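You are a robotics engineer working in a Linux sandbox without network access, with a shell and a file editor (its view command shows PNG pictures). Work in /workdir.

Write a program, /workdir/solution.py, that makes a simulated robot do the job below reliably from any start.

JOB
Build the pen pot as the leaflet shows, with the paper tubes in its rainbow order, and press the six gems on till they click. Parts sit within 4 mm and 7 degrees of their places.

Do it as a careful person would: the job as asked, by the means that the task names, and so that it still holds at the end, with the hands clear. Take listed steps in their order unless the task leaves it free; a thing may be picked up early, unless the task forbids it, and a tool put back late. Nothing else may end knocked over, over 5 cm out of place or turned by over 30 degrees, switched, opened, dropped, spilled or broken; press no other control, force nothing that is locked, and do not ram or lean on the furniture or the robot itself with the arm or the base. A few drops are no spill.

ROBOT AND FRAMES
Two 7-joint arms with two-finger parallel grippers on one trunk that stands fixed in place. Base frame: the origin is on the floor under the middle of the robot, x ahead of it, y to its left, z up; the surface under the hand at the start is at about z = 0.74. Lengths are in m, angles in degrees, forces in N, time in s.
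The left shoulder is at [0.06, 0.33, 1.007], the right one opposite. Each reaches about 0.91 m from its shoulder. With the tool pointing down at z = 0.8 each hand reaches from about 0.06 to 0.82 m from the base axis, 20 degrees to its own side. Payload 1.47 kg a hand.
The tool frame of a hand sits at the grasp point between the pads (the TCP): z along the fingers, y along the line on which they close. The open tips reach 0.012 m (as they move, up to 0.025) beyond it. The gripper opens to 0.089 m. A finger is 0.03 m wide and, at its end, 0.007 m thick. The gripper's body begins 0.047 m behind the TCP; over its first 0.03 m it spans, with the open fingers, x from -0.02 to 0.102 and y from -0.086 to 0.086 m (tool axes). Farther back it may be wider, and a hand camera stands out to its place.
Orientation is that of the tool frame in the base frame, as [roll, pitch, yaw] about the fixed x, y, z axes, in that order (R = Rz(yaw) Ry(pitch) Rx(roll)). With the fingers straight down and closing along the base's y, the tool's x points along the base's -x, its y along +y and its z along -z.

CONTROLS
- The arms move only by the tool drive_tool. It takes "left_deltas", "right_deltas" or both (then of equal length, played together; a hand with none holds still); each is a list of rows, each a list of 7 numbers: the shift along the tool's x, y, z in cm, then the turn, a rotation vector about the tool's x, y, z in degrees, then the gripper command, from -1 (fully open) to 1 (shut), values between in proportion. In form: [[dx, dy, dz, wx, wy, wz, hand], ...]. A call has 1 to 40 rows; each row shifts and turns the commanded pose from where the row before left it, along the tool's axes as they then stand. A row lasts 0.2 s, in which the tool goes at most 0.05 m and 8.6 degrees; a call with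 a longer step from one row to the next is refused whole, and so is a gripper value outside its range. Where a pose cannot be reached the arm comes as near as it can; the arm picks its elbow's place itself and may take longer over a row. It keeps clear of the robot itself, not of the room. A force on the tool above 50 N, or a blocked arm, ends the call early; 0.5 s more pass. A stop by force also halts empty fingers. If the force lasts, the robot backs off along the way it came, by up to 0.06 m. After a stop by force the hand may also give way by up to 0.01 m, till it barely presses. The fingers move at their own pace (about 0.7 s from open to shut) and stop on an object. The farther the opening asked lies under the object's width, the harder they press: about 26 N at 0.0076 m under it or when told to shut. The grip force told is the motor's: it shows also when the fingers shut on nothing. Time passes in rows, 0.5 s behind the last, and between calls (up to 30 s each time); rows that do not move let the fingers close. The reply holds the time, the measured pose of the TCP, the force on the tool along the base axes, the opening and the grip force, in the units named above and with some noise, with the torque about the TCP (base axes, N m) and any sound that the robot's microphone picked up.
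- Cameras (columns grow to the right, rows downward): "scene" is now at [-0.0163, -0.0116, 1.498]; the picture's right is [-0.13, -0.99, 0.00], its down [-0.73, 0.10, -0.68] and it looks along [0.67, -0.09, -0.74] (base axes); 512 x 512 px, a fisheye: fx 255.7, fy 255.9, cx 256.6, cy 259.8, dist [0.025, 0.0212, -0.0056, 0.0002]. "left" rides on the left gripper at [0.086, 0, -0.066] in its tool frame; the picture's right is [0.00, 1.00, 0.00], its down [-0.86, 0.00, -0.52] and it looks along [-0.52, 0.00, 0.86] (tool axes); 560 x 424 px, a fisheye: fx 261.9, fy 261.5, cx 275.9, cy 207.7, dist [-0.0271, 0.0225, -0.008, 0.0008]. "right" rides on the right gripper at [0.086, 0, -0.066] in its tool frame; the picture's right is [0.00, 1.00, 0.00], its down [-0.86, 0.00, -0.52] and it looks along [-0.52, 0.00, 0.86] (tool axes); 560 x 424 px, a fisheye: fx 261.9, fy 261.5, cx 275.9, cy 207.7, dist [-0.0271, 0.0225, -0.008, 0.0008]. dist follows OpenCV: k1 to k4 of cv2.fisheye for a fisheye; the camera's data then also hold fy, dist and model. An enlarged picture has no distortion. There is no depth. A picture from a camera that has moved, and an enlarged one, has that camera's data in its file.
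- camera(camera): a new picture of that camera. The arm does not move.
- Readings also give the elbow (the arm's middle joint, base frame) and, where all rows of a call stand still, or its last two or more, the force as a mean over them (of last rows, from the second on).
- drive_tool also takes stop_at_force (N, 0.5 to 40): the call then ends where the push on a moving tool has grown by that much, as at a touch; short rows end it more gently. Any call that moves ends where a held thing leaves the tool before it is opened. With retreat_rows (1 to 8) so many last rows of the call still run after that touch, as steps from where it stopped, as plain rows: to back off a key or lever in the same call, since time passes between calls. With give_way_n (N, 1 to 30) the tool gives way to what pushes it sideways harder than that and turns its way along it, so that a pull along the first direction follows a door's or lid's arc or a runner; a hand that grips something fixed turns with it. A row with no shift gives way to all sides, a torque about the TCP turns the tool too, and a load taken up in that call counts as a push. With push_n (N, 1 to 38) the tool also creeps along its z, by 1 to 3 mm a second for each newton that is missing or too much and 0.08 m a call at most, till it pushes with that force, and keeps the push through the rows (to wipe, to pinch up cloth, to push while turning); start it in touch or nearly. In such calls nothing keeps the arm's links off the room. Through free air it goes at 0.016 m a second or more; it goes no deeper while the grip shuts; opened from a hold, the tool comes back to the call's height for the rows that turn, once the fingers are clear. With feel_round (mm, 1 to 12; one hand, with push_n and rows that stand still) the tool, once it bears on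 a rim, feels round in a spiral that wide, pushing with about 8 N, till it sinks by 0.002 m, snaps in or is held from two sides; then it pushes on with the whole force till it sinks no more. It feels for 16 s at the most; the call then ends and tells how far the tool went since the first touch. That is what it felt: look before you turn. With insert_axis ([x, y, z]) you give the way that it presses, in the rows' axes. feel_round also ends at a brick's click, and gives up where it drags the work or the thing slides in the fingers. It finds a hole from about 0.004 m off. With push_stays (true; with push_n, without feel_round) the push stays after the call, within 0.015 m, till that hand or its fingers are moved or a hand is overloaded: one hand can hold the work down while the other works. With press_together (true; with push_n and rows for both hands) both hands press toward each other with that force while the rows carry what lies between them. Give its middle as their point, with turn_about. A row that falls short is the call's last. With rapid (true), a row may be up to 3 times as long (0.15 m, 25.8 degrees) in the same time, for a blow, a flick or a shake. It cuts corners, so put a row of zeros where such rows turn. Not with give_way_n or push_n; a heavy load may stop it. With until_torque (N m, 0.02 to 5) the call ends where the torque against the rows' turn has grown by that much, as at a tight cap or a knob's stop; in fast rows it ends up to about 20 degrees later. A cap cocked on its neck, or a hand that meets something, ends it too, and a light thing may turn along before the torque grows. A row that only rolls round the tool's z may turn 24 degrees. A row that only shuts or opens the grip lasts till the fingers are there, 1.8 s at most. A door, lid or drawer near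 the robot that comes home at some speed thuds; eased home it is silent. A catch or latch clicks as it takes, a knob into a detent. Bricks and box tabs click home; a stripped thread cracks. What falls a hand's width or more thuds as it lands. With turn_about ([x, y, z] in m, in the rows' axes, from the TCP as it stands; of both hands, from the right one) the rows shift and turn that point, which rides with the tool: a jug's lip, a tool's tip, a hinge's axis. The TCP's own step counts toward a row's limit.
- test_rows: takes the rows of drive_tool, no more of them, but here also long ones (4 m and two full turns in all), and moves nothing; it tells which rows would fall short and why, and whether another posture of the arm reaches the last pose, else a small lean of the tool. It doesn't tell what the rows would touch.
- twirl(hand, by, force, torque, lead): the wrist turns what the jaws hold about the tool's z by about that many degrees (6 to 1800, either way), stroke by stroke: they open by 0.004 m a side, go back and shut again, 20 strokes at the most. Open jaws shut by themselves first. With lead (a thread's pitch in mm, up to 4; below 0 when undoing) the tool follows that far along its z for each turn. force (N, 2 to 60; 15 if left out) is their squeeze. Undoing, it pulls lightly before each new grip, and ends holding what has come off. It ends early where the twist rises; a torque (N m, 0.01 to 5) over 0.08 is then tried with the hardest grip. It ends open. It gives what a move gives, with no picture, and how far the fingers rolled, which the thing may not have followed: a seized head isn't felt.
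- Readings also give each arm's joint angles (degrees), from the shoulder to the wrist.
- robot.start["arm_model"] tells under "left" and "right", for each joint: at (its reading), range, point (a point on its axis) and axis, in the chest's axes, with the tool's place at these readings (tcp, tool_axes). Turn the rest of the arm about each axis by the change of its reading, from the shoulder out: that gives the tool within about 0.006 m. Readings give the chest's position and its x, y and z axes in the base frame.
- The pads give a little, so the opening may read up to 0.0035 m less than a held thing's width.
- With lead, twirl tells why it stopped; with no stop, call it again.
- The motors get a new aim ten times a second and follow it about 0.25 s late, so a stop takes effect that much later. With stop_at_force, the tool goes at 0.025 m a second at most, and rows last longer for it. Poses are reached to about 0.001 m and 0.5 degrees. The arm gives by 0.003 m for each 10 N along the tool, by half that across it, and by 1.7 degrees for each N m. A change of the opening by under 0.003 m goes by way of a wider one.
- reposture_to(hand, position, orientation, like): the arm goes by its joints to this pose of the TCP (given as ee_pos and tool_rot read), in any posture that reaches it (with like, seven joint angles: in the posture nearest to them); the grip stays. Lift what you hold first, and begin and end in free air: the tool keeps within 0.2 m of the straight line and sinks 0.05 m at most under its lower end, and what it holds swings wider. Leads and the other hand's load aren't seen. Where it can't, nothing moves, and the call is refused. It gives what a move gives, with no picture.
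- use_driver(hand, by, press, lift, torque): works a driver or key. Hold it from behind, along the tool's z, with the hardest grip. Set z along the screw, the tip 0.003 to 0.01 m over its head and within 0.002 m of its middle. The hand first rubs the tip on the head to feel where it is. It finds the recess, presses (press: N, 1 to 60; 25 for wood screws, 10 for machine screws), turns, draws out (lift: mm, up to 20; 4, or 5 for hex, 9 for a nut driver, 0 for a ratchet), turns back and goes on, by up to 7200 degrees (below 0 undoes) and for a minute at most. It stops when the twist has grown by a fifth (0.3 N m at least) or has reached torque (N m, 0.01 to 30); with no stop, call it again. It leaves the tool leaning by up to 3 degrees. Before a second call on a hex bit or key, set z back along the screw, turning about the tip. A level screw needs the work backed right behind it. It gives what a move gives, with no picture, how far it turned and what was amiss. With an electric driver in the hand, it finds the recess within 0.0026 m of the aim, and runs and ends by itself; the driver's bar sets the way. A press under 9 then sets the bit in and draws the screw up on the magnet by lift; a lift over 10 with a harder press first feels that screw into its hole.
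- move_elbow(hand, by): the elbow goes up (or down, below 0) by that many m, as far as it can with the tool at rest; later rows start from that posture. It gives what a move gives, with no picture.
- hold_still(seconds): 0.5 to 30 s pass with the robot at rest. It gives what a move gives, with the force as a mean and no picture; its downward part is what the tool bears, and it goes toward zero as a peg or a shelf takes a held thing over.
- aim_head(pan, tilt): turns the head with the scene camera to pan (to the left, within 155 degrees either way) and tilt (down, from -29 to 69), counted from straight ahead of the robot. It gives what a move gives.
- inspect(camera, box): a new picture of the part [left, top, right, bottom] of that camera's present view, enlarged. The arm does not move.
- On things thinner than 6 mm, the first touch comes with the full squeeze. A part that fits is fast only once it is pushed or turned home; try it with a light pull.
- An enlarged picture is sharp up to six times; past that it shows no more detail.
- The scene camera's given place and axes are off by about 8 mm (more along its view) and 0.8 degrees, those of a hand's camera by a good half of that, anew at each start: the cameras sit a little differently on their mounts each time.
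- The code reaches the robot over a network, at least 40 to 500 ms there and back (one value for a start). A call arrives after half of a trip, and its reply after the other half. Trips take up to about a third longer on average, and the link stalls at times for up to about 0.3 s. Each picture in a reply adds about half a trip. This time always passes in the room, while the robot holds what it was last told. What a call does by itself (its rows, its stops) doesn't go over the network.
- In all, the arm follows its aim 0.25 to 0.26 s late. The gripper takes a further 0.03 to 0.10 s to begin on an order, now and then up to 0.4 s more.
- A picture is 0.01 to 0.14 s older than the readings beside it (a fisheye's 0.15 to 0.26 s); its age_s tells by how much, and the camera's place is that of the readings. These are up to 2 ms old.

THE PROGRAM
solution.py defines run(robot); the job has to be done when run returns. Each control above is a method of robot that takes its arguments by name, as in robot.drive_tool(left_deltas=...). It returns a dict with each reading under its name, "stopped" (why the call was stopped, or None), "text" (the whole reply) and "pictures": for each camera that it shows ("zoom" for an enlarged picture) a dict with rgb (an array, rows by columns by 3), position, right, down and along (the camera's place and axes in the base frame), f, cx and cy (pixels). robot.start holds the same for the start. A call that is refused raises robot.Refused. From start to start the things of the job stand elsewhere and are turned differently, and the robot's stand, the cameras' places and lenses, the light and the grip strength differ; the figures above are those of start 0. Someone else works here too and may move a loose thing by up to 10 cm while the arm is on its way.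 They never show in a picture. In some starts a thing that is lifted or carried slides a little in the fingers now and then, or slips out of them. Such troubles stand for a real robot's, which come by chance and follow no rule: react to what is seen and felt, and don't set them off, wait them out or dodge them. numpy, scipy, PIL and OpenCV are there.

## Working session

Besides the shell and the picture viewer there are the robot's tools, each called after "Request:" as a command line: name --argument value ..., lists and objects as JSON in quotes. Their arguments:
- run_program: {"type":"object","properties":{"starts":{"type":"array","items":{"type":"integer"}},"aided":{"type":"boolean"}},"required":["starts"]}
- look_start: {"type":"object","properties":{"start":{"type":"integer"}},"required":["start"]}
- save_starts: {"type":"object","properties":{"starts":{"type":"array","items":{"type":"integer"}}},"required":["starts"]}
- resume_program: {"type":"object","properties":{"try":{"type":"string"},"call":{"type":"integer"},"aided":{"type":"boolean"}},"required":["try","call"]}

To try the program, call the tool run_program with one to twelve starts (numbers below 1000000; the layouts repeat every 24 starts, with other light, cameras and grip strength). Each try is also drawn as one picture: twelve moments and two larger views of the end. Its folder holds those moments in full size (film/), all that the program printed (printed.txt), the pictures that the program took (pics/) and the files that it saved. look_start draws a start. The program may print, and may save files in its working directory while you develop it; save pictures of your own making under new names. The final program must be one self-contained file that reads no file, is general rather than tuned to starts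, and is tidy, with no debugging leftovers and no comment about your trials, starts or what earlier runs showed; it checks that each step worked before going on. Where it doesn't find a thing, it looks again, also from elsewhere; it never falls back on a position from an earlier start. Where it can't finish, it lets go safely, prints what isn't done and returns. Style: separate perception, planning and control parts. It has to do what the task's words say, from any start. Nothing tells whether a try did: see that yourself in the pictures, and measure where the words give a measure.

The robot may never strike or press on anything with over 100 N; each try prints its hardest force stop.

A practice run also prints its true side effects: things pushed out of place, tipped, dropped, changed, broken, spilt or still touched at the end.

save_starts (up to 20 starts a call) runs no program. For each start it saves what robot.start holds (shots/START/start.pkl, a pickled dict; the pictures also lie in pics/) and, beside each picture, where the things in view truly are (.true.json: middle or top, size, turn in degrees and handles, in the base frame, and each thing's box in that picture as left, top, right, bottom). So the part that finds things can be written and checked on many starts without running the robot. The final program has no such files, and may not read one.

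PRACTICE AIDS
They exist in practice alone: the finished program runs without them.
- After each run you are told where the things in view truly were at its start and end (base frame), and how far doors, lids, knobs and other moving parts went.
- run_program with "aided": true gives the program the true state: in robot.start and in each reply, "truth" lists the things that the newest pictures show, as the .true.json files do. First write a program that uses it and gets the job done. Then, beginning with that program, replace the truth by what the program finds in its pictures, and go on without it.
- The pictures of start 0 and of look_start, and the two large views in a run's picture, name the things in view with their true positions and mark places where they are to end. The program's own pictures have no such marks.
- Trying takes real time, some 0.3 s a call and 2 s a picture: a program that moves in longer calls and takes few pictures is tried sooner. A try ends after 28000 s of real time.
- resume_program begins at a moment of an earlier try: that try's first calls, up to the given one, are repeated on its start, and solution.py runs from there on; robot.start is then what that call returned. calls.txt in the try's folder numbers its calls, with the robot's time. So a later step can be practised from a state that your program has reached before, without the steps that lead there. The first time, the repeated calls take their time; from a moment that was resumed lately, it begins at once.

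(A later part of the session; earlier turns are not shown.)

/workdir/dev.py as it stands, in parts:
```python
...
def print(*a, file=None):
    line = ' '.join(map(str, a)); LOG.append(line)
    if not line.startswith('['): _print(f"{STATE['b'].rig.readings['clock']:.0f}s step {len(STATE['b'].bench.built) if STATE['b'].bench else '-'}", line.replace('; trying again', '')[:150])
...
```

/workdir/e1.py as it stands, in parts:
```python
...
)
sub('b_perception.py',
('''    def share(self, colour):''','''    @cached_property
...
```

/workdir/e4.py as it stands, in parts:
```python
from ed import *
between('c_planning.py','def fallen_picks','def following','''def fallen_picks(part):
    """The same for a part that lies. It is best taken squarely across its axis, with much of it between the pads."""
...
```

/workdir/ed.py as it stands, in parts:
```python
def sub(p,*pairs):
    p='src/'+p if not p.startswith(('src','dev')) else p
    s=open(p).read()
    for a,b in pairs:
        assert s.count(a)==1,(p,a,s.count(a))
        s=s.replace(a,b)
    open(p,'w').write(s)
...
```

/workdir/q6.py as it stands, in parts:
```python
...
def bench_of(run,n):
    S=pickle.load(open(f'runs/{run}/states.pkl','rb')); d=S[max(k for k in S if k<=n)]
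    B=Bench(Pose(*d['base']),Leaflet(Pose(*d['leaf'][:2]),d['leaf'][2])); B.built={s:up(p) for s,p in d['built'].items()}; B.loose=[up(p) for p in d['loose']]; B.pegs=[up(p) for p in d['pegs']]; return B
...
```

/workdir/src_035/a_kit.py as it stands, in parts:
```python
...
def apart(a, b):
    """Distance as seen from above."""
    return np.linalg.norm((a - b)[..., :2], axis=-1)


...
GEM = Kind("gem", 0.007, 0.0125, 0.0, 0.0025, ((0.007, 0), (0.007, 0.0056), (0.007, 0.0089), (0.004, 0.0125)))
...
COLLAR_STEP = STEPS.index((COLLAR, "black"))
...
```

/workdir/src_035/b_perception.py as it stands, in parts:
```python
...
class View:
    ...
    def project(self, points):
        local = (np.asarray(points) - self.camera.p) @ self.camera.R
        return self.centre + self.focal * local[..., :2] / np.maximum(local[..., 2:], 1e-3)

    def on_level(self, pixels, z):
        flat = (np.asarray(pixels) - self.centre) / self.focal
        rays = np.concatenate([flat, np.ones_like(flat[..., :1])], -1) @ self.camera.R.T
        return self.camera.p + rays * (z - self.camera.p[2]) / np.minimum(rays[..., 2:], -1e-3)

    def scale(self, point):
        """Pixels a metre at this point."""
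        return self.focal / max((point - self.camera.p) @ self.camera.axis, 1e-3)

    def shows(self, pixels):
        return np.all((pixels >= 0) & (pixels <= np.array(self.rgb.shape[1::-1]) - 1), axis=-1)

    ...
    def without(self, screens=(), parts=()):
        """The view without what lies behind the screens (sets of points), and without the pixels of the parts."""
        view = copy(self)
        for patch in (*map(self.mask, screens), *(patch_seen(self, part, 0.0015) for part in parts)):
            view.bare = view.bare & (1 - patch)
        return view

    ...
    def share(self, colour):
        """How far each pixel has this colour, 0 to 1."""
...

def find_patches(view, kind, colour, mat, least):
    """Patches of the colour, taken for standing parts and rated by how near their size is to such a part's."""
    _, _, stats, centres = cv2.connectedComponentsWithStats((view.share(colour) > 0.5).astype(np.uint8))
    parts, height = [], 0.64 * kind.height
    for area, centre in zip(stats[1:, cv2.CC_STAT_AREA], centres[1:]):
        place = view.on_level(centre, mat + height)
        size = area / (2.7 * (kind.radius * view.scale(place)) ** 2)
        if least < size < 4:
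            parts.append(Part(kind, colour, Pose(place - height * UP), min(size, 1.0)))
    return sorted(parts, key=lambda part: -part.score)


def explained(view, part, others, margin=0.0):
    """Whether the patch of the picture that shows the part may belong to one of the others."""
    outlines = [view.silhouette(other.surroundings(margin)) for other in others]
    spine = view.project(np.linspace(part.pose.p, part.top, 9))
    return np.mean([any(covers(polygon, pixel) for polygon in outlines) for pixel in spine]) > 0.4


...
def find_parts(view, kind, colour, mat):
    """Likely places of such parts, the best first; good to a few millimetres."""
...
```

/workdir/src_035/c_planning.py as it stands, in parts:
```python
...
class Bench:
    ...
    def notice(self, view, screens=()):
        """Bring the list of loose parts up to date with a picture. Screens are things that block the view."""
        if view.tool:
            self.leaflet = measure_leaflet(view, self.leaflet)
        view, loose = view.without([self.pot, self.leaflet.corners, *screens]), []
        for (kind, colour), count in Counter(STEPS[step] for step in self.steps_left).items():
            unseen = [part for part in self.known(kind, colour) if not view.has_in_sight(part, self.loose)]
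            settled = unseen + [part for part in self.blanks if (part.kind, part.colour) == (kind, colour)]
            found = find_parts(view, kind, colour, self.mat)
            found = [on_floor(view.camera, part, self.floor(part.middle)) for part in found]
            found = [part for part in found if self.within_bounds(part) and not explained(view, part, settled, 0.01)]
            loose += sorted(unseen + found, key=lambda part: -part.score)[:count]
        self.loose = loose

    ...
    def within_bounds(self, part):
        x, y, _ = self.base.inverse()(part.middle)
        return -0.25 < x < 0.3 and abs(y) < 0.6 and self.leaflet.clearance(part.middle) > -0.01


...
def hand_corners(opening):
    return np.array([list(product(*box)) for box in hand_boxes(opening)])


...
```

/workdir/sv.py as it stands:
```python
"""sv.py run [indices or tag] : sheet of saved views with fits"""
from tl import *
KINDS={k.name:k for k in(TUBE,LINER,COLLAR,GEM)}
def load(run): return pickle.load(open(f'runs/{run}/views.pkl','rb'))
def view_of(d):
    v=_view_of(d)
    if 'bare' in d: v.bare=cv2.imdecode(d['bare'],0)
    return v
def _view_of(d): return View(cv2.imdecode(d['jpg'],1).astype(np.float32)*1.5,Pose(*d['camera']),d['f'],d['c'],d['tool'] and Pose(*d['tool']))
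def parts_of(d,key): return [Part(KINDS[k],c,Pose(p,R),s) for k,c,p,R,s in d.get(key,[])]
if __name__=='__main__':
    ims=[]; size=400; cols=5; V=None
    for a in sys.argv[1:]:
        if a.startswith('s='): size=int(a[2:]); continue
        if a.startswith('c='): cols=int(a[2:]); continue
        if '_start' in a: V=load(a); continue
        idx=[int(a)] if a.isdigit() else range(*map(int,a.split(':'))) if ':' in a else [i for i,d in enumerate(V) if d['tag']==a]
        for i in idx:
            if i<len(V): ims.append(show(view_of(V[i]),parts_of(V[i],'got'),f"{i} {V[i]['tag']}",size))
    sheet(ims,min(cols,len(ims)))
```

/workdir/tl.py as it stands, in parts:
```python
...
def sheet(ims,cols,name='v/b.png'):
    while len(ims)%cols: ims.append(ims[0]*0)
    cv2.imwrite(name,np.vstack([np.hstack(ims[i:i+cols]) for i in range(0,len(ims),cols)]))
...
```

View /workdir/v/b.png

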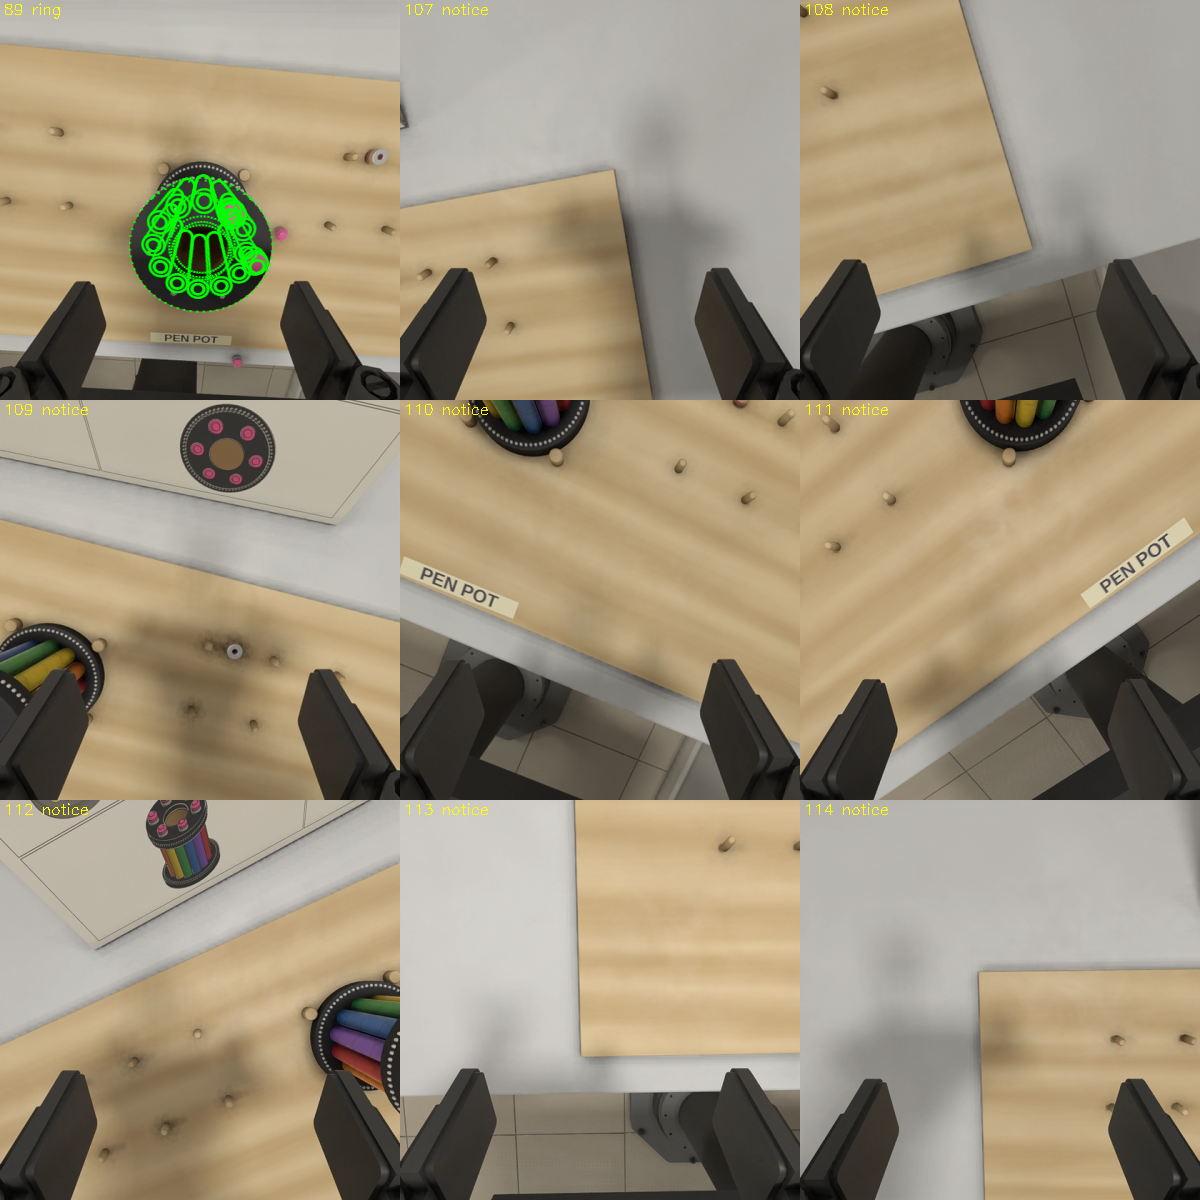

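```bash
cd /workdir && cat > q10.py <<'E'
from sv import *
V=load('035_start175'); v=view_of(V[109]); k=v.rgb.shape[0]/400
g=v.on_level(np.array([234.5,251])*k,.76); print(g*1000); g[2]=.753
ims=[]
for i in (89,90,106,109,110,117,118):
    v=view_of(V[i]); c=v.project(g); h=int(.02*v.scale(g)); x,y=c.astype(int)
    P=np.pad(v.rgb,((200,200),(200,200),(0,0))); S=np.pad(v.share('pink'),200); R=np.pad(v.redness,200)
    if not v.shows(c): continue
    cut=lambda A:cv2.resize(A[y+200-h:y+200+h,x+200-h:x+200+h],(200,200),interpolation=cv2.INTER_NEAREST)
    ims.append(np.vstack([cut(P)[:,:,::-1].clip(0,255),np.dstack([cut(S)*255]*3)]).astype(np.uint8))
    print(i,round(v.scale(g)),[(round(p.score,2),(p.middle*1000).round()) for p in find_patches(v,GEM,'pink',.747,0.0) if apart(p.middle,g)<.03])
cv2.imwrite('v/b.png',np.hstack(ims))
E
python q10.py
```

```text
[ 612.  -218.8  760. ]
89 1443 [(np.float64(0.0), array([ 612., -221.,  753.]))]
90 1034 []
106 1034 []
109 1477 []
117 1484 []
```

View /workdir/v/b.png

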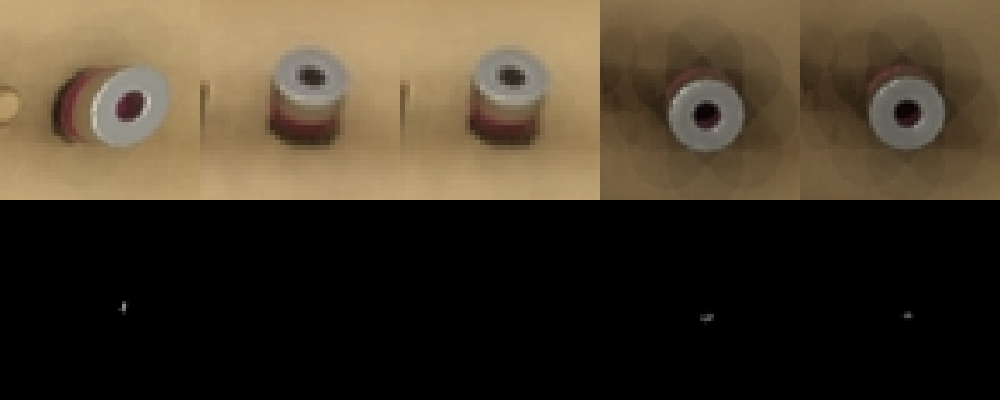

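```bash
cd /workdir && python - <<'E'
from ed import *
sub('b_perception.py',
('''def find_patches(view, kind, colour, mat, least):
    """Patches of the colour, taken for standing parts and rated by how near their size is to such a part's."""
    _, _, stats, centres = cv2.connectedComponentsWithStats((view.share(colour) > 0.5).astype(np.uint8))
''','''def find_patches(view, kind, colour, mat, least, pixels=None):
    """Patches of the colour or the pixels, taken for standing parts and rated by how near their size is to theirs."""
    pixels = view.share(colour) > 0.5 if pixels is None else pixels
    _, _, stats, centres = cv2.connectedComponentsWithStats(pixels.astype(np.uint8))
'''),
('''def explained(view, part, others''','''def find_shaded_gems(view, mat):
    """Gems that lie on their stones: in the shade these look dark red, as a tube might."""
    gems = find_patches(view, GEM, "pink", mat, 0.04, (view.redness > 0.45) & view.bare)
    return [replace(gem, score=0.1 * gem.score) for gem in gems]


def explained(view, part, others'''))
sub('c_planning.py',('''            found = find_parts(view, kind, colour, self.mat)
            found = [on_floor''','''            found = find_parts(view, kind, colour, self.mat)
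            if COLLAR_STEP in self.built:
                found += [gem for gem in find_shaded_gems(view, self.mat) if not explained(view, gem, found, 0.005)]
            found = [on_floor'''))
E
./build.sh dev.py; cat res.py; cat > q11.py <<'E'
from sv import *
from q6 import bench_of
import glob
tot=Counter(); ims=[]
for r in sorted(glob.glob('runs/03[45]_*')):
    V=load(r[5:])
    for i,d in enumerate(V):
        if d['tag']!='notice' or d['n']<100 or (('175' in r or '034_start152' in r) and i>125): continue
        B=bench_of(r[5:],d['n'])
        if COLLAR_STEP not in B.built: continue
        v=_v=view_of(d); scr=[B.pot,B.leaflet.corners]+(list(v.tool(hand_corners(.089)[:7])) if v.tool else [])
        v=v.without(scr); f=find_parts(v,GEM,'pink',B.mat)
        s=[g for g in find_shaded_gems(v,B.mat) if not explained(v,g,f,.005) and B.within_bounds(g)]
        tot['head' if not v.tool else 'hand']+=1
        if s:
            print(r[5:],i,'hand' if v.tool else 'head',[(((g.middle-B.base.p)[:2]*1000).round().tolist(),round(g.score,3)) for g in s][:5])
            for g in s[:2]:
                x,y=v.project(g.middle).astype(int)+100; h=int(.025*v.scale(g.middle)); h=min(h,99)
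                ims.append(cv2.resize(np.pad(v.rgb,((100,100),(100,100),(0,0)))[y-h:y+h,x-h:x+h,::-1].clip(0,255).astype(np.uint8),(100,100)))
print(tot); sheet(ims[:60],15)
E
python q11.py | cut -c1-200
```

```text
"""res.py run call -> resume.py (dev hook that restores the builder's state)"""
import pickle,base64,sys
S=pickle.load(open(f'runs/{sys.argv[1]}/states.pkl','rb'))
if len(sys.argv)<3: print({n:len(d['built']) for n,d in S.items()}); sys.exit()
n=int(sys.argv[2])
open('resume.py','w').write(f'''
import base64
RESUME = pickle.loads(base64.b64decode("{base64.b64encode(pickle.dumps(S[n])).decode()}"))
def init2(self, robot):
    robot.start['pictures'] = dict(left=None, right=None)
    init(self, robot); STATE['n'] = {n}; load_state(self, RESUME)
    self.rig.call('hold_still', seconds=0.5)
    print(_t(), 'calib resumed base', self.bench.base.p*1000, f'{{heading(self.bench.base.R[:,0]):.2f}}')
    {"self.recover()" if len(sys.argv)>3 else "pass"}
Builder.__init__ = init2
''')
034_start144 87 hand [([-35.0, -88.0], np.float64(0.012))]
034_start149 76 hand [([-182.0, -220.0], np.float64(0.005))]
034_start152 100 hand [([153.0, -228.0], np.float64(0.006))]
034_start152 120 hand [([153.0, -240.0], np.float64(0.006))]
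034_start152 122 hand [([153.0, -240.0], np.float64(0.011))]
035_start152 85 hand [([153.0, -228.0], np.float64(0.006))]
035_start152 105 hand [([153.0, -240.0], np.float64(0.005))]
035_start152 107 hand [([153.0, -240.0], np.float64(0.005))]
035_start152 113 hand [([153.0, -240.0], np.float64(0.005))]
035_start152 115 hand [([153.0, -240.0], np.float64(0.005))]
035_start170 83 hand [([-180.0, -305.0], np.float64(0.007))]
035_start175 90 head [([59.0, -161.0], np.float64(0.015))]
035_start175 106 head [([59.0, -161.0], np.float64(0.015))]
035_start175 109 hand [([65.0, -165.0], np.float64(0.004))]
035_start175 110 hand [([58.0, -163.0], np.float64(0.014))]
035_start175 118 hand [([58.0, -163.0], np.float64(0.012))]
035_start175 124 head [([59.0, -161.0], np.float64(0.015))]
035_start175 125 head [([59.0, -161.0], np.float64(0.015))]
035_start178 78 hand [([-127.0, -359.0], np.float64(0.014))]
Counter({'hand': 198, 'head': 10})
```

View /workdir/v/b.png

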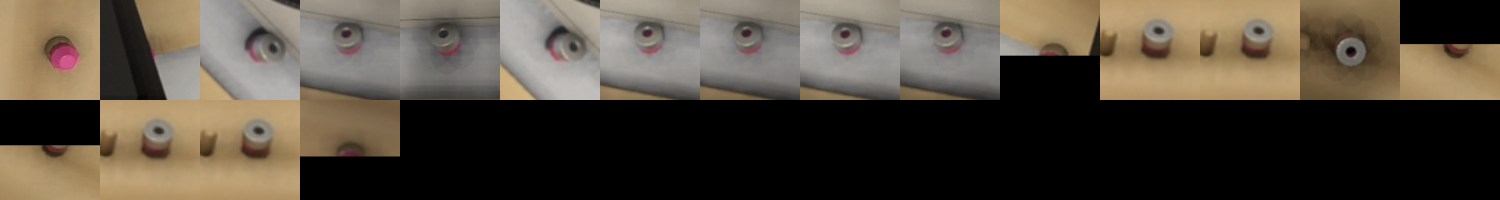

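```bash
cd /workdir && ls && wc -l src/* && cat build.sh && cat res.py
```

```text
a1.py
a2.py
a3.py
a4.py
a5.py
a6.py
a7.py
a8.py
b1.py
b2.py
build.sh
c1.py
cal1.py
cal_0.npy
cal_2.npy
cov.py
cov2.py
dev.py
devlib.py
drop.py
e1.py
e2.py
e3.py
e4.py
ed.py
fallen_runs.txt
fl.sh
gemviews.pkl
geo.py
hv.py
jt.py
kin.py
lg.sh
lib.py
lib_old.py
mc.py
mk.sh
mont.py
o1.txt
o2.txt
pics
probe.py
probe_tw.py
probe_w.py
q.py
q1.py
q10.py
q11.py
q2.py
q3.py
q4.py
q5.py
q6.py
q7.py
q8.py
q9.py
res.py
runs
shots
showlog.py
solution.py
src
src_020
src_022
src_023
src_025
src_028
src_029
src_031
src_032
src_033
src_035
start0
stress_c.py
sv.py
t1.py
t10.py
t11.py
t12.py
t13.py
t14.py
t2.py
t3.py
t4.py
t5.py
t6.py
t7.py
t8.py
t9.py
test_cal.py
test_close.py
test_held.py
test_plan.py
test_survey.py
tl.py
v
w1.py
w2.py
w3.py
w4.py
x1.py
x2.py
x3.py
x4.py
x5.py
x6.py
x7.py
y1.py
y2.py
y3.py
y4.py
y5.py
y6.py
y7.py
y8.py
y8b.py
y9.py
z1.py
z2.py
z3.py
z4.py
z5.py
z6.py
z7.py
z8.py
z8b.py
z9.py
   238 src/a_kit.py
   720 src/b_perception.py
   605 src/c_planning.py
   215 src/d_control.py
   444 src/e_job.py
  2222 total
#!/bin/bash
# build.sh [extra dev files...] -> solution.py ; lib.py is the bare program
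cd /workdir; cat src/[a-e]_*.py > lib.py; cat lib.py "$@" > solution.py
"""res.py run call -> resume.py (dev hook that restores the builder's state)"""
import pickle,base64,sys
S=pickle.load(open(f'runs/{sys.argv[1]}/states.pkl','rb'))
if len(sys.argv)<3: print({n:len(d['built']) for n,d in S.items()}); sys.exit()
n=int(sys.argv[2])
open('resume.py','w').write(f'''
import base64
RESUME = pickle.loads(base64.b64decode("{base64.b64encode(pickle.dumps(S[n])).decode()}"))
def init2(self, robot):
    robot.start['pictures'] = dict(left=None, right=None)
    init(self, robot); STATE['n'] = {n}; load_state(self, RESUME)
    self.rig.call('hold_still', seconds=0.5)
    print(_t(), 'calib resumed base', self.bench.base.p*1000, f'{{heading(self.bench.base.R[:,0]):.2f}}')
    {"self.recover()" if len(sys.argv)>3 else "pass"}
Builder.__init__ = init2
''')
```

```bash
cd /workdir && cat src/e_job.py
```

```text
# ======================================================================================================
# The job
# ======================================================================================================

CALIBRATION_VIEWS = ((-70, 15, 0.0), (-45, 40, 0.0), (0, 25, 0.08), (70, 15, 0.06), (0, 5, 0.06))  # twist, lean, drop
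NUDGES = np.vstack([np.zeros((2, 3)), ring(1.0, 0, 6)[[0, 3, 1, 4, 2, 5]]])
SEAT_PLAY = {  # how far a seated part may lie from its place: three shifts, three turns
    TUBE: [0.001, 0.001, 0.001, 1.5, 1.5, 0], LINER: [0.001, 0.001, 0.001, 1, 1, 0],
    COLLAR: [0.002, 0.002, 0.001, 1, 1, 3], GEM: [0.001, 0.001, 0.0005, 1, 1, 0],
}


class Builder:
    def __init__(self, robot):
        self.rig = Rig(robot)
        self.head = Head(self.rig)
        self.arms = {side: Arm(self.rig, side) for side in SHOULDERS}
        self.bench, self.head_error, self.bases_tried = None, None, []
        self.step, self.taken = 0, None  # the step in hand, and its part as it lay
        self.goes, self.twists = 0, cycle((0, 25, -25))

    def planner(self, part):
        return Planner(self.bench, part, {side: arm.aim for side, arm in self.arms.items()})

    def use(self, side):
        """This arm, with the other out of its way."""
        for arm in self.arms.values():
            if arm.side != side:
                arm.park(self.bench)
        return self.arms.get(side)

    # ------------------------------------------- Looking ----------------------------------------------

    def overview(self):
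        """The head's picture of the table in standard colours, and where it shows the base."""
        self.use(None)
        best = 0.05, None, None
        for pan, tilt in ((0, 52), (20, 47), (-20, 47), (0, 58)):
            view = self.head.look(pan, tilt)
            for rating, base in find_bases(view, TABLE_HEIGHT + MAT_THICKNESS):
                if all(apart(base, shoulder) < REACH for shoulder in SHOULDERS.values()):
                    rating /= 1 + any(apart(base, other) < 0.04 for other in self.bases_tried)
                    best = max(best, (rating, view, base), key=lambda sighting: sighting[0])
            if best[0] > 0.25:
                break
        _, view, base = best
        if not view:
            raise Trouble("the base is nowhere to be seen")
        self.bases_tried.append(base)
        return view.tinted(white_balance(view, base)), base

    def lay_out(self, view, sighted, base):
        """Begin the bench with the head's picture, shifted so that the base that it shows comes to this pose."""
        view = view.shifted(base.p - sighted)
        self.bench = Bench(base, find_leaflet(view, base.p) or Leaflet(Pose(base.p + 0.14 * AHEAD), 0.3))
        self.bench.notice(view)

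    def set_up(self):
        """Find everything with the head; then measure the base, and with it the errors of all cameras."""
        view, sighted = self.overview()
        self.lay_out(view, sighted, Pose(sighted))
        from_above = self.look_over(self.use("left"), sighted, 0.12, *CALIBRATION_VIEWS[0])
        self.lay_out(view, sighted, Pose(find_beads(from_above, sighted, 0.07)[1]))
        shots = [shot for side in ("left", "right") for shot in self.bead_pictures(self.use(side))]
        mounts, base, misfit = calibrate(shots, dict.fromkeys(self.arms, CAMERA_MOUNT), self.bench.base.p)
        if misfit > 0.0004:
            raise Trouble("the pictures of the base do not agree")
        for side, arm in self.arms.items():
            arm.mount = mounts[side]
            arm.gains = np.median([white_balance(v, base.p) for s, v, _ in shots if s == side], axis=0)
        self.lay_out(view, sighted, base)
        self.head_error = base.p - sighted

    def bead_pictures(self, arm):
        shots, middle = [], self.bench.base.p
        for stance in CALIBRATION_VIEWS:
            view = self.look_over(arm, middle, 0.068 if shots else 0.085, *stance)
            pixels, centre = find_beads(view, middle)
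            if len(pixels) > BEAD_COUNT / 3:
                shots.append((arm.side, view, pixels))
                middle = centre
        if len(shots) < 3:
            raise Trouble(f"the {arm.side} hand's camera does not show the base well")
        return shots

    def survey(self):
        self.use(None)
        view = self.head.look().shifted(self.head_error)
        self.bench.notice(view.tinted(white_balance(view, self.bench.base.p)))

    def look_over(self, arm, place, radius, *stance):
        """Bring the open hand to where its camera sees the place, and take a picture."""
        arm.travel(self.bench, viewpoint(self.bench, arm.side, arm.mount, place, *stance), WIDE_OPEN)
        return arm.look(place + ring(radius))

    def locate(self, kind, colour):
        """The loose parts of this kind. Where none is known, the head looks again, and then the hands."""
        bench = self.bench
        if not bench.known(kind, colour):
            self.survey()
        places = [bench.base((x, y, 0)) for y in (-0.38, -0.13, 0.13, 0.38) for x in (-0.15, 0.08)[::int(np.sign(y))]]
        for place in places + places:
            if bench.known(kind, colour):
                break
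            arm = self.use(nearer_side(place))
            bench.notice(self.look_over(arm, place, 0.16), arm.fingers)
            if place is places[-1]:
                bench.blanks = []
        if not bench.known(kind, colour):
            raise Trouble(f"no {Part(kind, colour, Pose())} is to be found")
        return bench.known(kind, colour)

    def glance(self, part, goals):
        """Look at the part's neighbourhood from above. Returns the part as it is seen from there."""
        bench, move = self.bench, part.stands and self.planner(part).move_to(goals)
        arm = self.use(move.side if move else nearer_side(part.middle))
        if move:
            arm.travel(bench, cruising(bench, move.pick, move.opening), move.opening)
            view = arm.look(part.pose.p + ring(0.14))
        else:
            view = self.look_over(arm, part.middle, 0.14)
        bench.notice(view, arm.fingers)
        near = [other for other in bench.known(part.kind, part.colour) if apart(other.middle, part.middle) < 0.12]
        return min(near or [part], key=lambda other: apart(other.middle, part.middle))

    def examine(self, part):
        """Measure a part that may lie in any way, from several sides. Returns None where it is not there."""
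        bench, arm, views = self.bench, self.use(nearer_side(part.middle)), []
        around = part.middle + ring(0.02 + part.kind.radius + 0.7 * part.kind.height, part.lowest - part.middle[2])
        for tool in vantage_points(bench, arm.side, arm.mount, part):
            arm.travel(bench, tool, WIDE_OPEN)
            view = arm.look(np.vstack([around, part.hull]))
            views.append(bench.singling_out(view.without([bench.leaflet.corners, *arm.fingers]), part))
        seen = views and measure_fallen(views, part)
        return seen if seen and bench.bears(seen) else None

    # ---------------------------------------- Taking and leaving --------------------------------------

    def choose(self):
        """The step to do next and the easiest part for it. One that crowds the pot goes first, a hemmed-in one last."""
        bench = self.bench
        for step in sorted(bench.steps_due, key=lambda step: not any(map(bench.crowds_pot, bench.known(*STEPS[step])))):
            goals = release_poses(bench, step)
            parts = [part for part in self.locate(*STEPS[step])
                     if all(apart(part.middle, other.middle) > 0.015 for other in bench.hemmed_in)]

            def effort(part):
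                move = part.stands and self.planner(part).move_to(goals)
                return not bench.crowds_pot(part), part.score < 0.3, move.cost if move else AWKWARD

            if parts:
                return step, min(parts, key=effort) if len(parts) > 1 else parts[0]
        bench.hemmed_in, bench.tight = [], True
        return self.choose()

    def approach(self, part, goals):
        """Come over the part until a close look agrees with the plan. Returns the part and the move."""
        bench, part, examined = self.bench, self.glance(part, goals), False
        for _ in range(6):
            move, seen = (examined or part.stands) and self.planner(part).next_move(goals), None
            if move:
                arm = self.use(move.side)
                arm.travel(bench, hovering(move.pick, move.opening, part), move.opening)
                view = bench.singling_out(arm.look(part.surroundings(0.013)), part)
                if examined and (view.hides(part, 0.5) or overlap(view, part, patch_seen(view, part)) > 0.4):
                    return part, move
                seen = sight(view, part, bench.ground)
                if not seen:  # someone may have moved it
                    before, part, examined = part, self.glance(part, goals), False
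                    if apart(before.middle, part.middle) > 0.02:
                        continue
            elif examined:
                bench.hemmed_in.append(part)
                raise Trouble(f"there is no room to take the {part}")
            examined, seen = not seen, seen or self.examine(part)
            bench.revise(part, seen)
            if not seen:
                bench.blanks.append(part)
                raise Trouble(f"the {part} is not where it was seen")
            before, after, part = squared_up(part), squared_up(seen), seen
            if alike(before, after) and not examined:
                return part, replace(move, pick=following(move.pick, before, after))
        raise Trouble(f"the {part} does not stay put")

    def fetch(self, part, goals):
        """Take the part. Returns the arm and the goals that it can be brought to."""
        part, move = self.approach(part, goals)
        arm = self.arms[move.side]
        self.bench.tried.append(move)
        if arm.reach(move.pick, 0.005, stop_at_force=6) and np.linalg.norm(arm.pose.p - move.pick.p) > 0.002:
            raise Trouble(f"the fingers met something on their way to the {part}")
        arm.grip(0)
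        self.bench.revise(part)
        if abs(arm.opening - HOLDS[part.kind].width) > 0.0035 or arm.pose.p[2] > move.pick.p[2] + 0.003:
            arm.grip(move.opening)
            raise Trouble(f"the fingers did not close on the {part} as they should")
        arm.load, self.taken = part.at(gripped(arm.pose, part)), squared_up(part)
        if part.kind is TUBE and part.stands and not self.bench.crowds_pot(part):
            self.bench.pegs.append(Part(STORE_PEG, "", part.pose))
        return arm, move.goals

    def check_load(self, arm):
        """Measure how the load sits in the fingers."""
        held = arm.held
        view = arm.look(held.surroundings(0.009))
        seen = measure_held(view, held, held.pose(pinched(held.kind, arm.load.pose)))
        if seen.score > 0.45:
            arm.load = seen.at(view.tool.inverse() @ seen.pose)

    def goal_for(self, arm, goals):
        """The handiest of the goals for the load as it is held, or None. Each grip is a little deeper or shallower."""
        judge = Judge(self.bench, arm.load.kind, None)
        ways = [judge.best_goal(arm.side, arm.aim, arm.load.pose.shifted(slack * UP), goals)
                for slack in (0, 0.002)]
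        return min(ways, key=lambda way: way[0])[1]

    def carry(self, arm, goals, aside=np.zeros(3)):
        """Bring the load over one of the goals, or this much beside it, and return that goal."""
        for _ in range(3):
            grip, goal = arm.load.pose, self.goal_for(arm, goals)
            if not goal:
                break
            arm.travel(self.bench, cruising(self.bench, goal.shifted(aside) @ grip.inverse(), arm.opening, arm.load))
            self.check_load(arm)
            if np.abs(arm.load.hull - arm.load.at(grip).hull).max() < 0.003:
                return goal
        raise Trouble(f"the {arm.load} sits badly in the fingers")

    def let_go(self, arm):
        """Open the fingers and lift them off. Returns the part as it was held."""
        part, arm.load = arm.held, None
        arm.grip(HOLDS[part.kind].loose)
        if part.kind is COLLAR:
            self.free_finger(arm, part)
        arm.rise(0.04)
        return part

    def free_finger(self, arm, collar):
        """A finger that is wedged in the collar drags it along as it opens; pushed deeper, it comes free."""
        for _ in range(2):
            seen = measure_at(arm.look(collar.surroundings(0.012)), collar, [0.005, 0.005, 0.001, 2, 2, 3], 0.008)
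            if seen.score < 0.45 or apart(seen.top, collar.top) < 0.005:
                return
            start, back = arm.aim, arm.aim.shifted((collar.top - seen.top) * (1, 1, 0))
            arm.follow([back, back.shifted(-0.008 * UP)], 0.002, stop_at_force=15)
            arm.follow([start], 0.004)

    def put_down(self, arm, goal):
        """Lower the load till it, or a fingertip, touches; let go, and note where it has come to rest."""
        arm.bring(goal.shifted(0.025 * UP))
        arm.bring(goal.shifted(-0.008 * UP), 0.002, stop_at_force=3)
        part = self.let_go(arm)
        if part.pose.tilt > 170 or part.pose.tilt < 45:
            part = part_about(part.kind, part.colour, part.middle, UP, 1.0)
            part = sight(arm.look(part.surroundings(0.025)), part, self.bench.floor) or part
        self.bench.revise(None, part)

    def set_down(self, arm, goals):
        self.put_down(arm, self.carry(arm, goals))

    def empty_hands(self):
        """Put what the hands hold on a free spot or, failing that, back where it was."""
        for arm in self.arms.values():
            for goals in resting_poses(self.bench, self.taken) if arm.load else ():
                with suppress(Trouble):
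                    if arm.load:
                        self.set_down(arm, goals)
            if arm.load:
                arm.travel(self.bench, cruising(self.bench, self.bench.tried[-1].pick, arm.opening, arm.load))
                self.put_down(arm, self.bench.tried[-1].pick @ arm.load.pose)

    # ------------------------------------------- Building ---------------------------------------------

    def lower(self, arm, goal, rise, force):
        """Lower the load from this far over the goal, trying a little to each side while it is held up."""
        for way in NUDGES:
            aim = goal.shifted(0.0015 * way)
            arm.line_up(aim.shifted(rise * UP), 0.004)
            arm.bring(aim.shifted(-0.001 * UP), 0.005, stop_at_force=force)
            if arm.held.pose.p[2] < goal.p[2] + 0.0025:
                return
            arm.rise(goal.p[2] + rise - arm.held.pose.p[2])
            self.check_load(arm)
        raise Trouble(f"the {arm.load} will not go down")

    def verify(self, arm, step):
        """Look whether the part of this step sits where it belongs, and if so count it; a gem must have clicked."""
        expected = self.bench.seated(step)
        if expected.kind is GEM and self.rig.snaps <= len(self.bench.built) - COLLAR_STEP - 1:
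            return False
        view = arm.look(expected.surroundings(0.008))
        seen = measure_at(view, expected, SEAT_PLAY[expected.kind], 0.003)
        good = (seen.score > 0.5 and np.linalg.norm(seen.top - expected.top) < 0.004
                and shows_colour(view, seen) and right_way_up(view, seen))
        if good:
            self.bench.built[step] = seen
        return good

    def leave_in_place(self, arm):
        part = self.let_go(arm)
        if not self.verify(arm, self.step):
            raise Trouble(f"the {part} is not in its place")
        if part.kind in (TUBE, LINER) and STEPS[self.bench.steps_left[0]][0] is not part.kind:
            self.check_ring(arm)

    def look_into_pot(self, arm, radius):
        """A picture from above; from another side each time, as sheen or a finger may spoil one."""
        return self.look_over(arm, self.bench.base(RING_HEIGHT * UP), radius, next(self.twists), 10)

    def check_ring(self, arm):
        """Look whether all that was built in is still there, before the next part makes it hard to get at."""
        view, built = self.look_into_pot(arm, 0.045), self.bench.built
        gone = [built.pop(step) for step, part in list(built.items())
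                if not shows_colour(view, part) and measure_at(view, part, SEAT_PLAY[part.kind], 0.003).score < 0.5]
        if gone:
            raise Trouble(f"the {gone[0]} is no longer in its place")

    def fit_tube(self, arm, goals):
        """Come in from outside the ring, so as not to land on a neighbour, and go down on the peg."""
        outward = 0.013 * toward(heading(goals[0].p - self.bench.base.p))
        rise = PEG_HEIGHT - BASE_HEIGHT - SLIDE + 0.005
        goal = self.carry(arm, goals, outward)
        arm.ease_to(goal.shifted(outward + rise * UP))
        self.lower(arm, goal, rise, 4)
        self.leave_in_place(arm)

    def fit_liner(self, arm, goals):
        self.lower(arm, self.carry(arm, goals), TUBE.height - SLIDE + 0.006, 6)
        self.leave_in_place(arm)

    def fit_collar(self, arm, goals):
        self.lower(arm, self.carry(arm, goals), RING_HEIGHT - COLLAR_SEAT + 0.005, 8)
        self.leave_in_place(arm)

    def check_collar(self, arm):
        """The collar has some play on the tubes, so it is measured anew for each gem."""
        collar = self.bench.built[COLLAR_STEP]
        view = arm.look(collar.surroundings(0.005))
        seen = fit_outline([view], collar, [0.002, 0.002, 0.0003, 0.3, 0.3, 1.5])
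        if seen.score < 0.35 and not shows_colour(view, collar):
            self.bench.built = {step: part for step, part in self.bench.built.items() if step < COLLAR_STEP}
            raise Trouble("the collar is no longer in its place")
        if seen.score > 0.35:
            collar.pose = seen.pose

    def centre_collar(self, arm):
        """Draw the collar to the middle of its play, by the gem that has just clicked on."""
        collar, gem = self.bench.built[COLLAR_STEP], arm.held.pose
        collar.pose = collar.pose.shifted((self.bench.base.p - collar.top) * (1, 1, 0))
        arm.line_up(gem.shifted((self.bench.seated(self.step).pose.p - gem.p) * (1, 1, 0)), 0.002)

    def fit_gem(self, arm, goals):
        """Press the gem on its stud. One that stays on top of the stud tells by that how deep it sits in the hand."""
        snaps = self.rig.snaps
        goal = self.carry(arm, goals, 0.034 * UP)
        for way in NUDGES:
            self.check_collar(arm)
            aim = Pose(self.bench.seated(self.step).pose.p + 0.0012 * way, goal.R)
            arm.ease_to(aim.shifted(0.009 * UP))
            arm.line_up(aim.shifted((STUD_HEIGHT + 0.0015) * UP), 0.003)
            touched = arm.bring(aim.shifted(-0.009 * UP), 0.001, stop_at_force=7)
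            if self.rig.snaps == snaps and touched and arm.held.pose.p[2] < aim.p[2] + STUD_HEIGHT / 2:
                arm.bring(aim.shifted(-0.014 * UP), 0.001, stop_at_force=13)
            if self.rig.snaps > snaps:
                self.centre_collar(arm)
                self.leave_in_place(arm)
                return
            contact = arm.pose
            arm.rise(0.03)
            self.check_load(arm)
            gem = arm.load.at(contact @ arm.load.pose)
            if touched and abs(gem.pose.p[2] - aim.p[2] - STUD_HEIGHT) > 0.001:
                gem = on_floor(contact @ arm.mount, gem, aim.p[2] + STUD_HEIGHT)
                arm.load = gem.at(contact.inverse() @ gem.pose)
        raise Trouble("the gem will not click on")

    def gem_in_the_way(self):
        """A gem that would be much harder to get at once the pot stands; or None."""
        def effort(bench, gem):
            return min((move.cost for move in Planner(bench, gem, PARKING).picks), default=math.inf)

        later = self.bench.before_gems()
        near = [gem for gem in later.loose if apart(gem.middle, later.base.p) < 0.2]
        return next((gem for gem in near if effort(later, gem) > effort(self.bench, gem) + 4), None)

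    def go_on(self):
        """Bring one part to its place, or a stage nearer to it."""
        gem = not self.bench.built and self.goes < 10 and self.gem_in_the_way()
        if gem:
            self.set_down(*self.fetch(gem, []))
            return
        self.step, part = self.choose()
        goals = release_poses(self.bench, self.step)
        arm, reachable = self.fetch(part, goals)
        fit = {TUBE: self.fit_tube, LINER: self.fit_liner, COLLAR: self.fit_collar, GEM: self.fit_gem}[part.kind]
        (fit if reachable is goals else self.set_down)(arm, reachable)

    def recover(self):
        """Empty the hands, see whether the part has come to its place or on the pot, and look at the table afresh."""
        self.empty_hands()
        self.use(None)
        steps = self.bench.steps_due
        expected = self.bench.seated(self.step if self.step in steps else steps[0])
        arm = self.use(nearer_side(expected.top))
        view = self.look_into_pot(arm, 0.1)
        for step in steps:
            self.verify(arm, step)
        self.bench.notice_on_pot(view.without(arm.fingers), expected)
        self.survey()

    @property
    def steps_left(self):
        return self.bench.steps_left if self.bench else range(len(STEPS))

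    def build(self):
        """Work through the steps; give up after many goes in a row that build nothing in."""
        troubled = False
        while self.steps_left and self.goes < 24:
            self.goes, before = self.goes + 1, len(self.steps_left)
            try:
                (self.set_up if self.head_error is None else self.recover if troubled else self.go_on)()
                troubled = False
            except Trouble as trouble:
                print(f"{trouble}; trying again")
                troubled = True
            if len(self.steps_left) < before:
                self.goes, self.bench.tried, self.bench.tight = 0, [], False

    def stand_back(self):
        with suppress(Trouble):
            self.empty_hands()
        with suppress(Trouble):
            self.use(None)


def run(robot):
    builder = Builder(robot)
    builder.build()
    builder.stand_back()
    if builder.steps_left:
        print("Not done: " + ", ".join(str(Part(*STEPS[step], Pose())) for step in builder.steps_left))
    else:
        print("The pen pot is built.")
```

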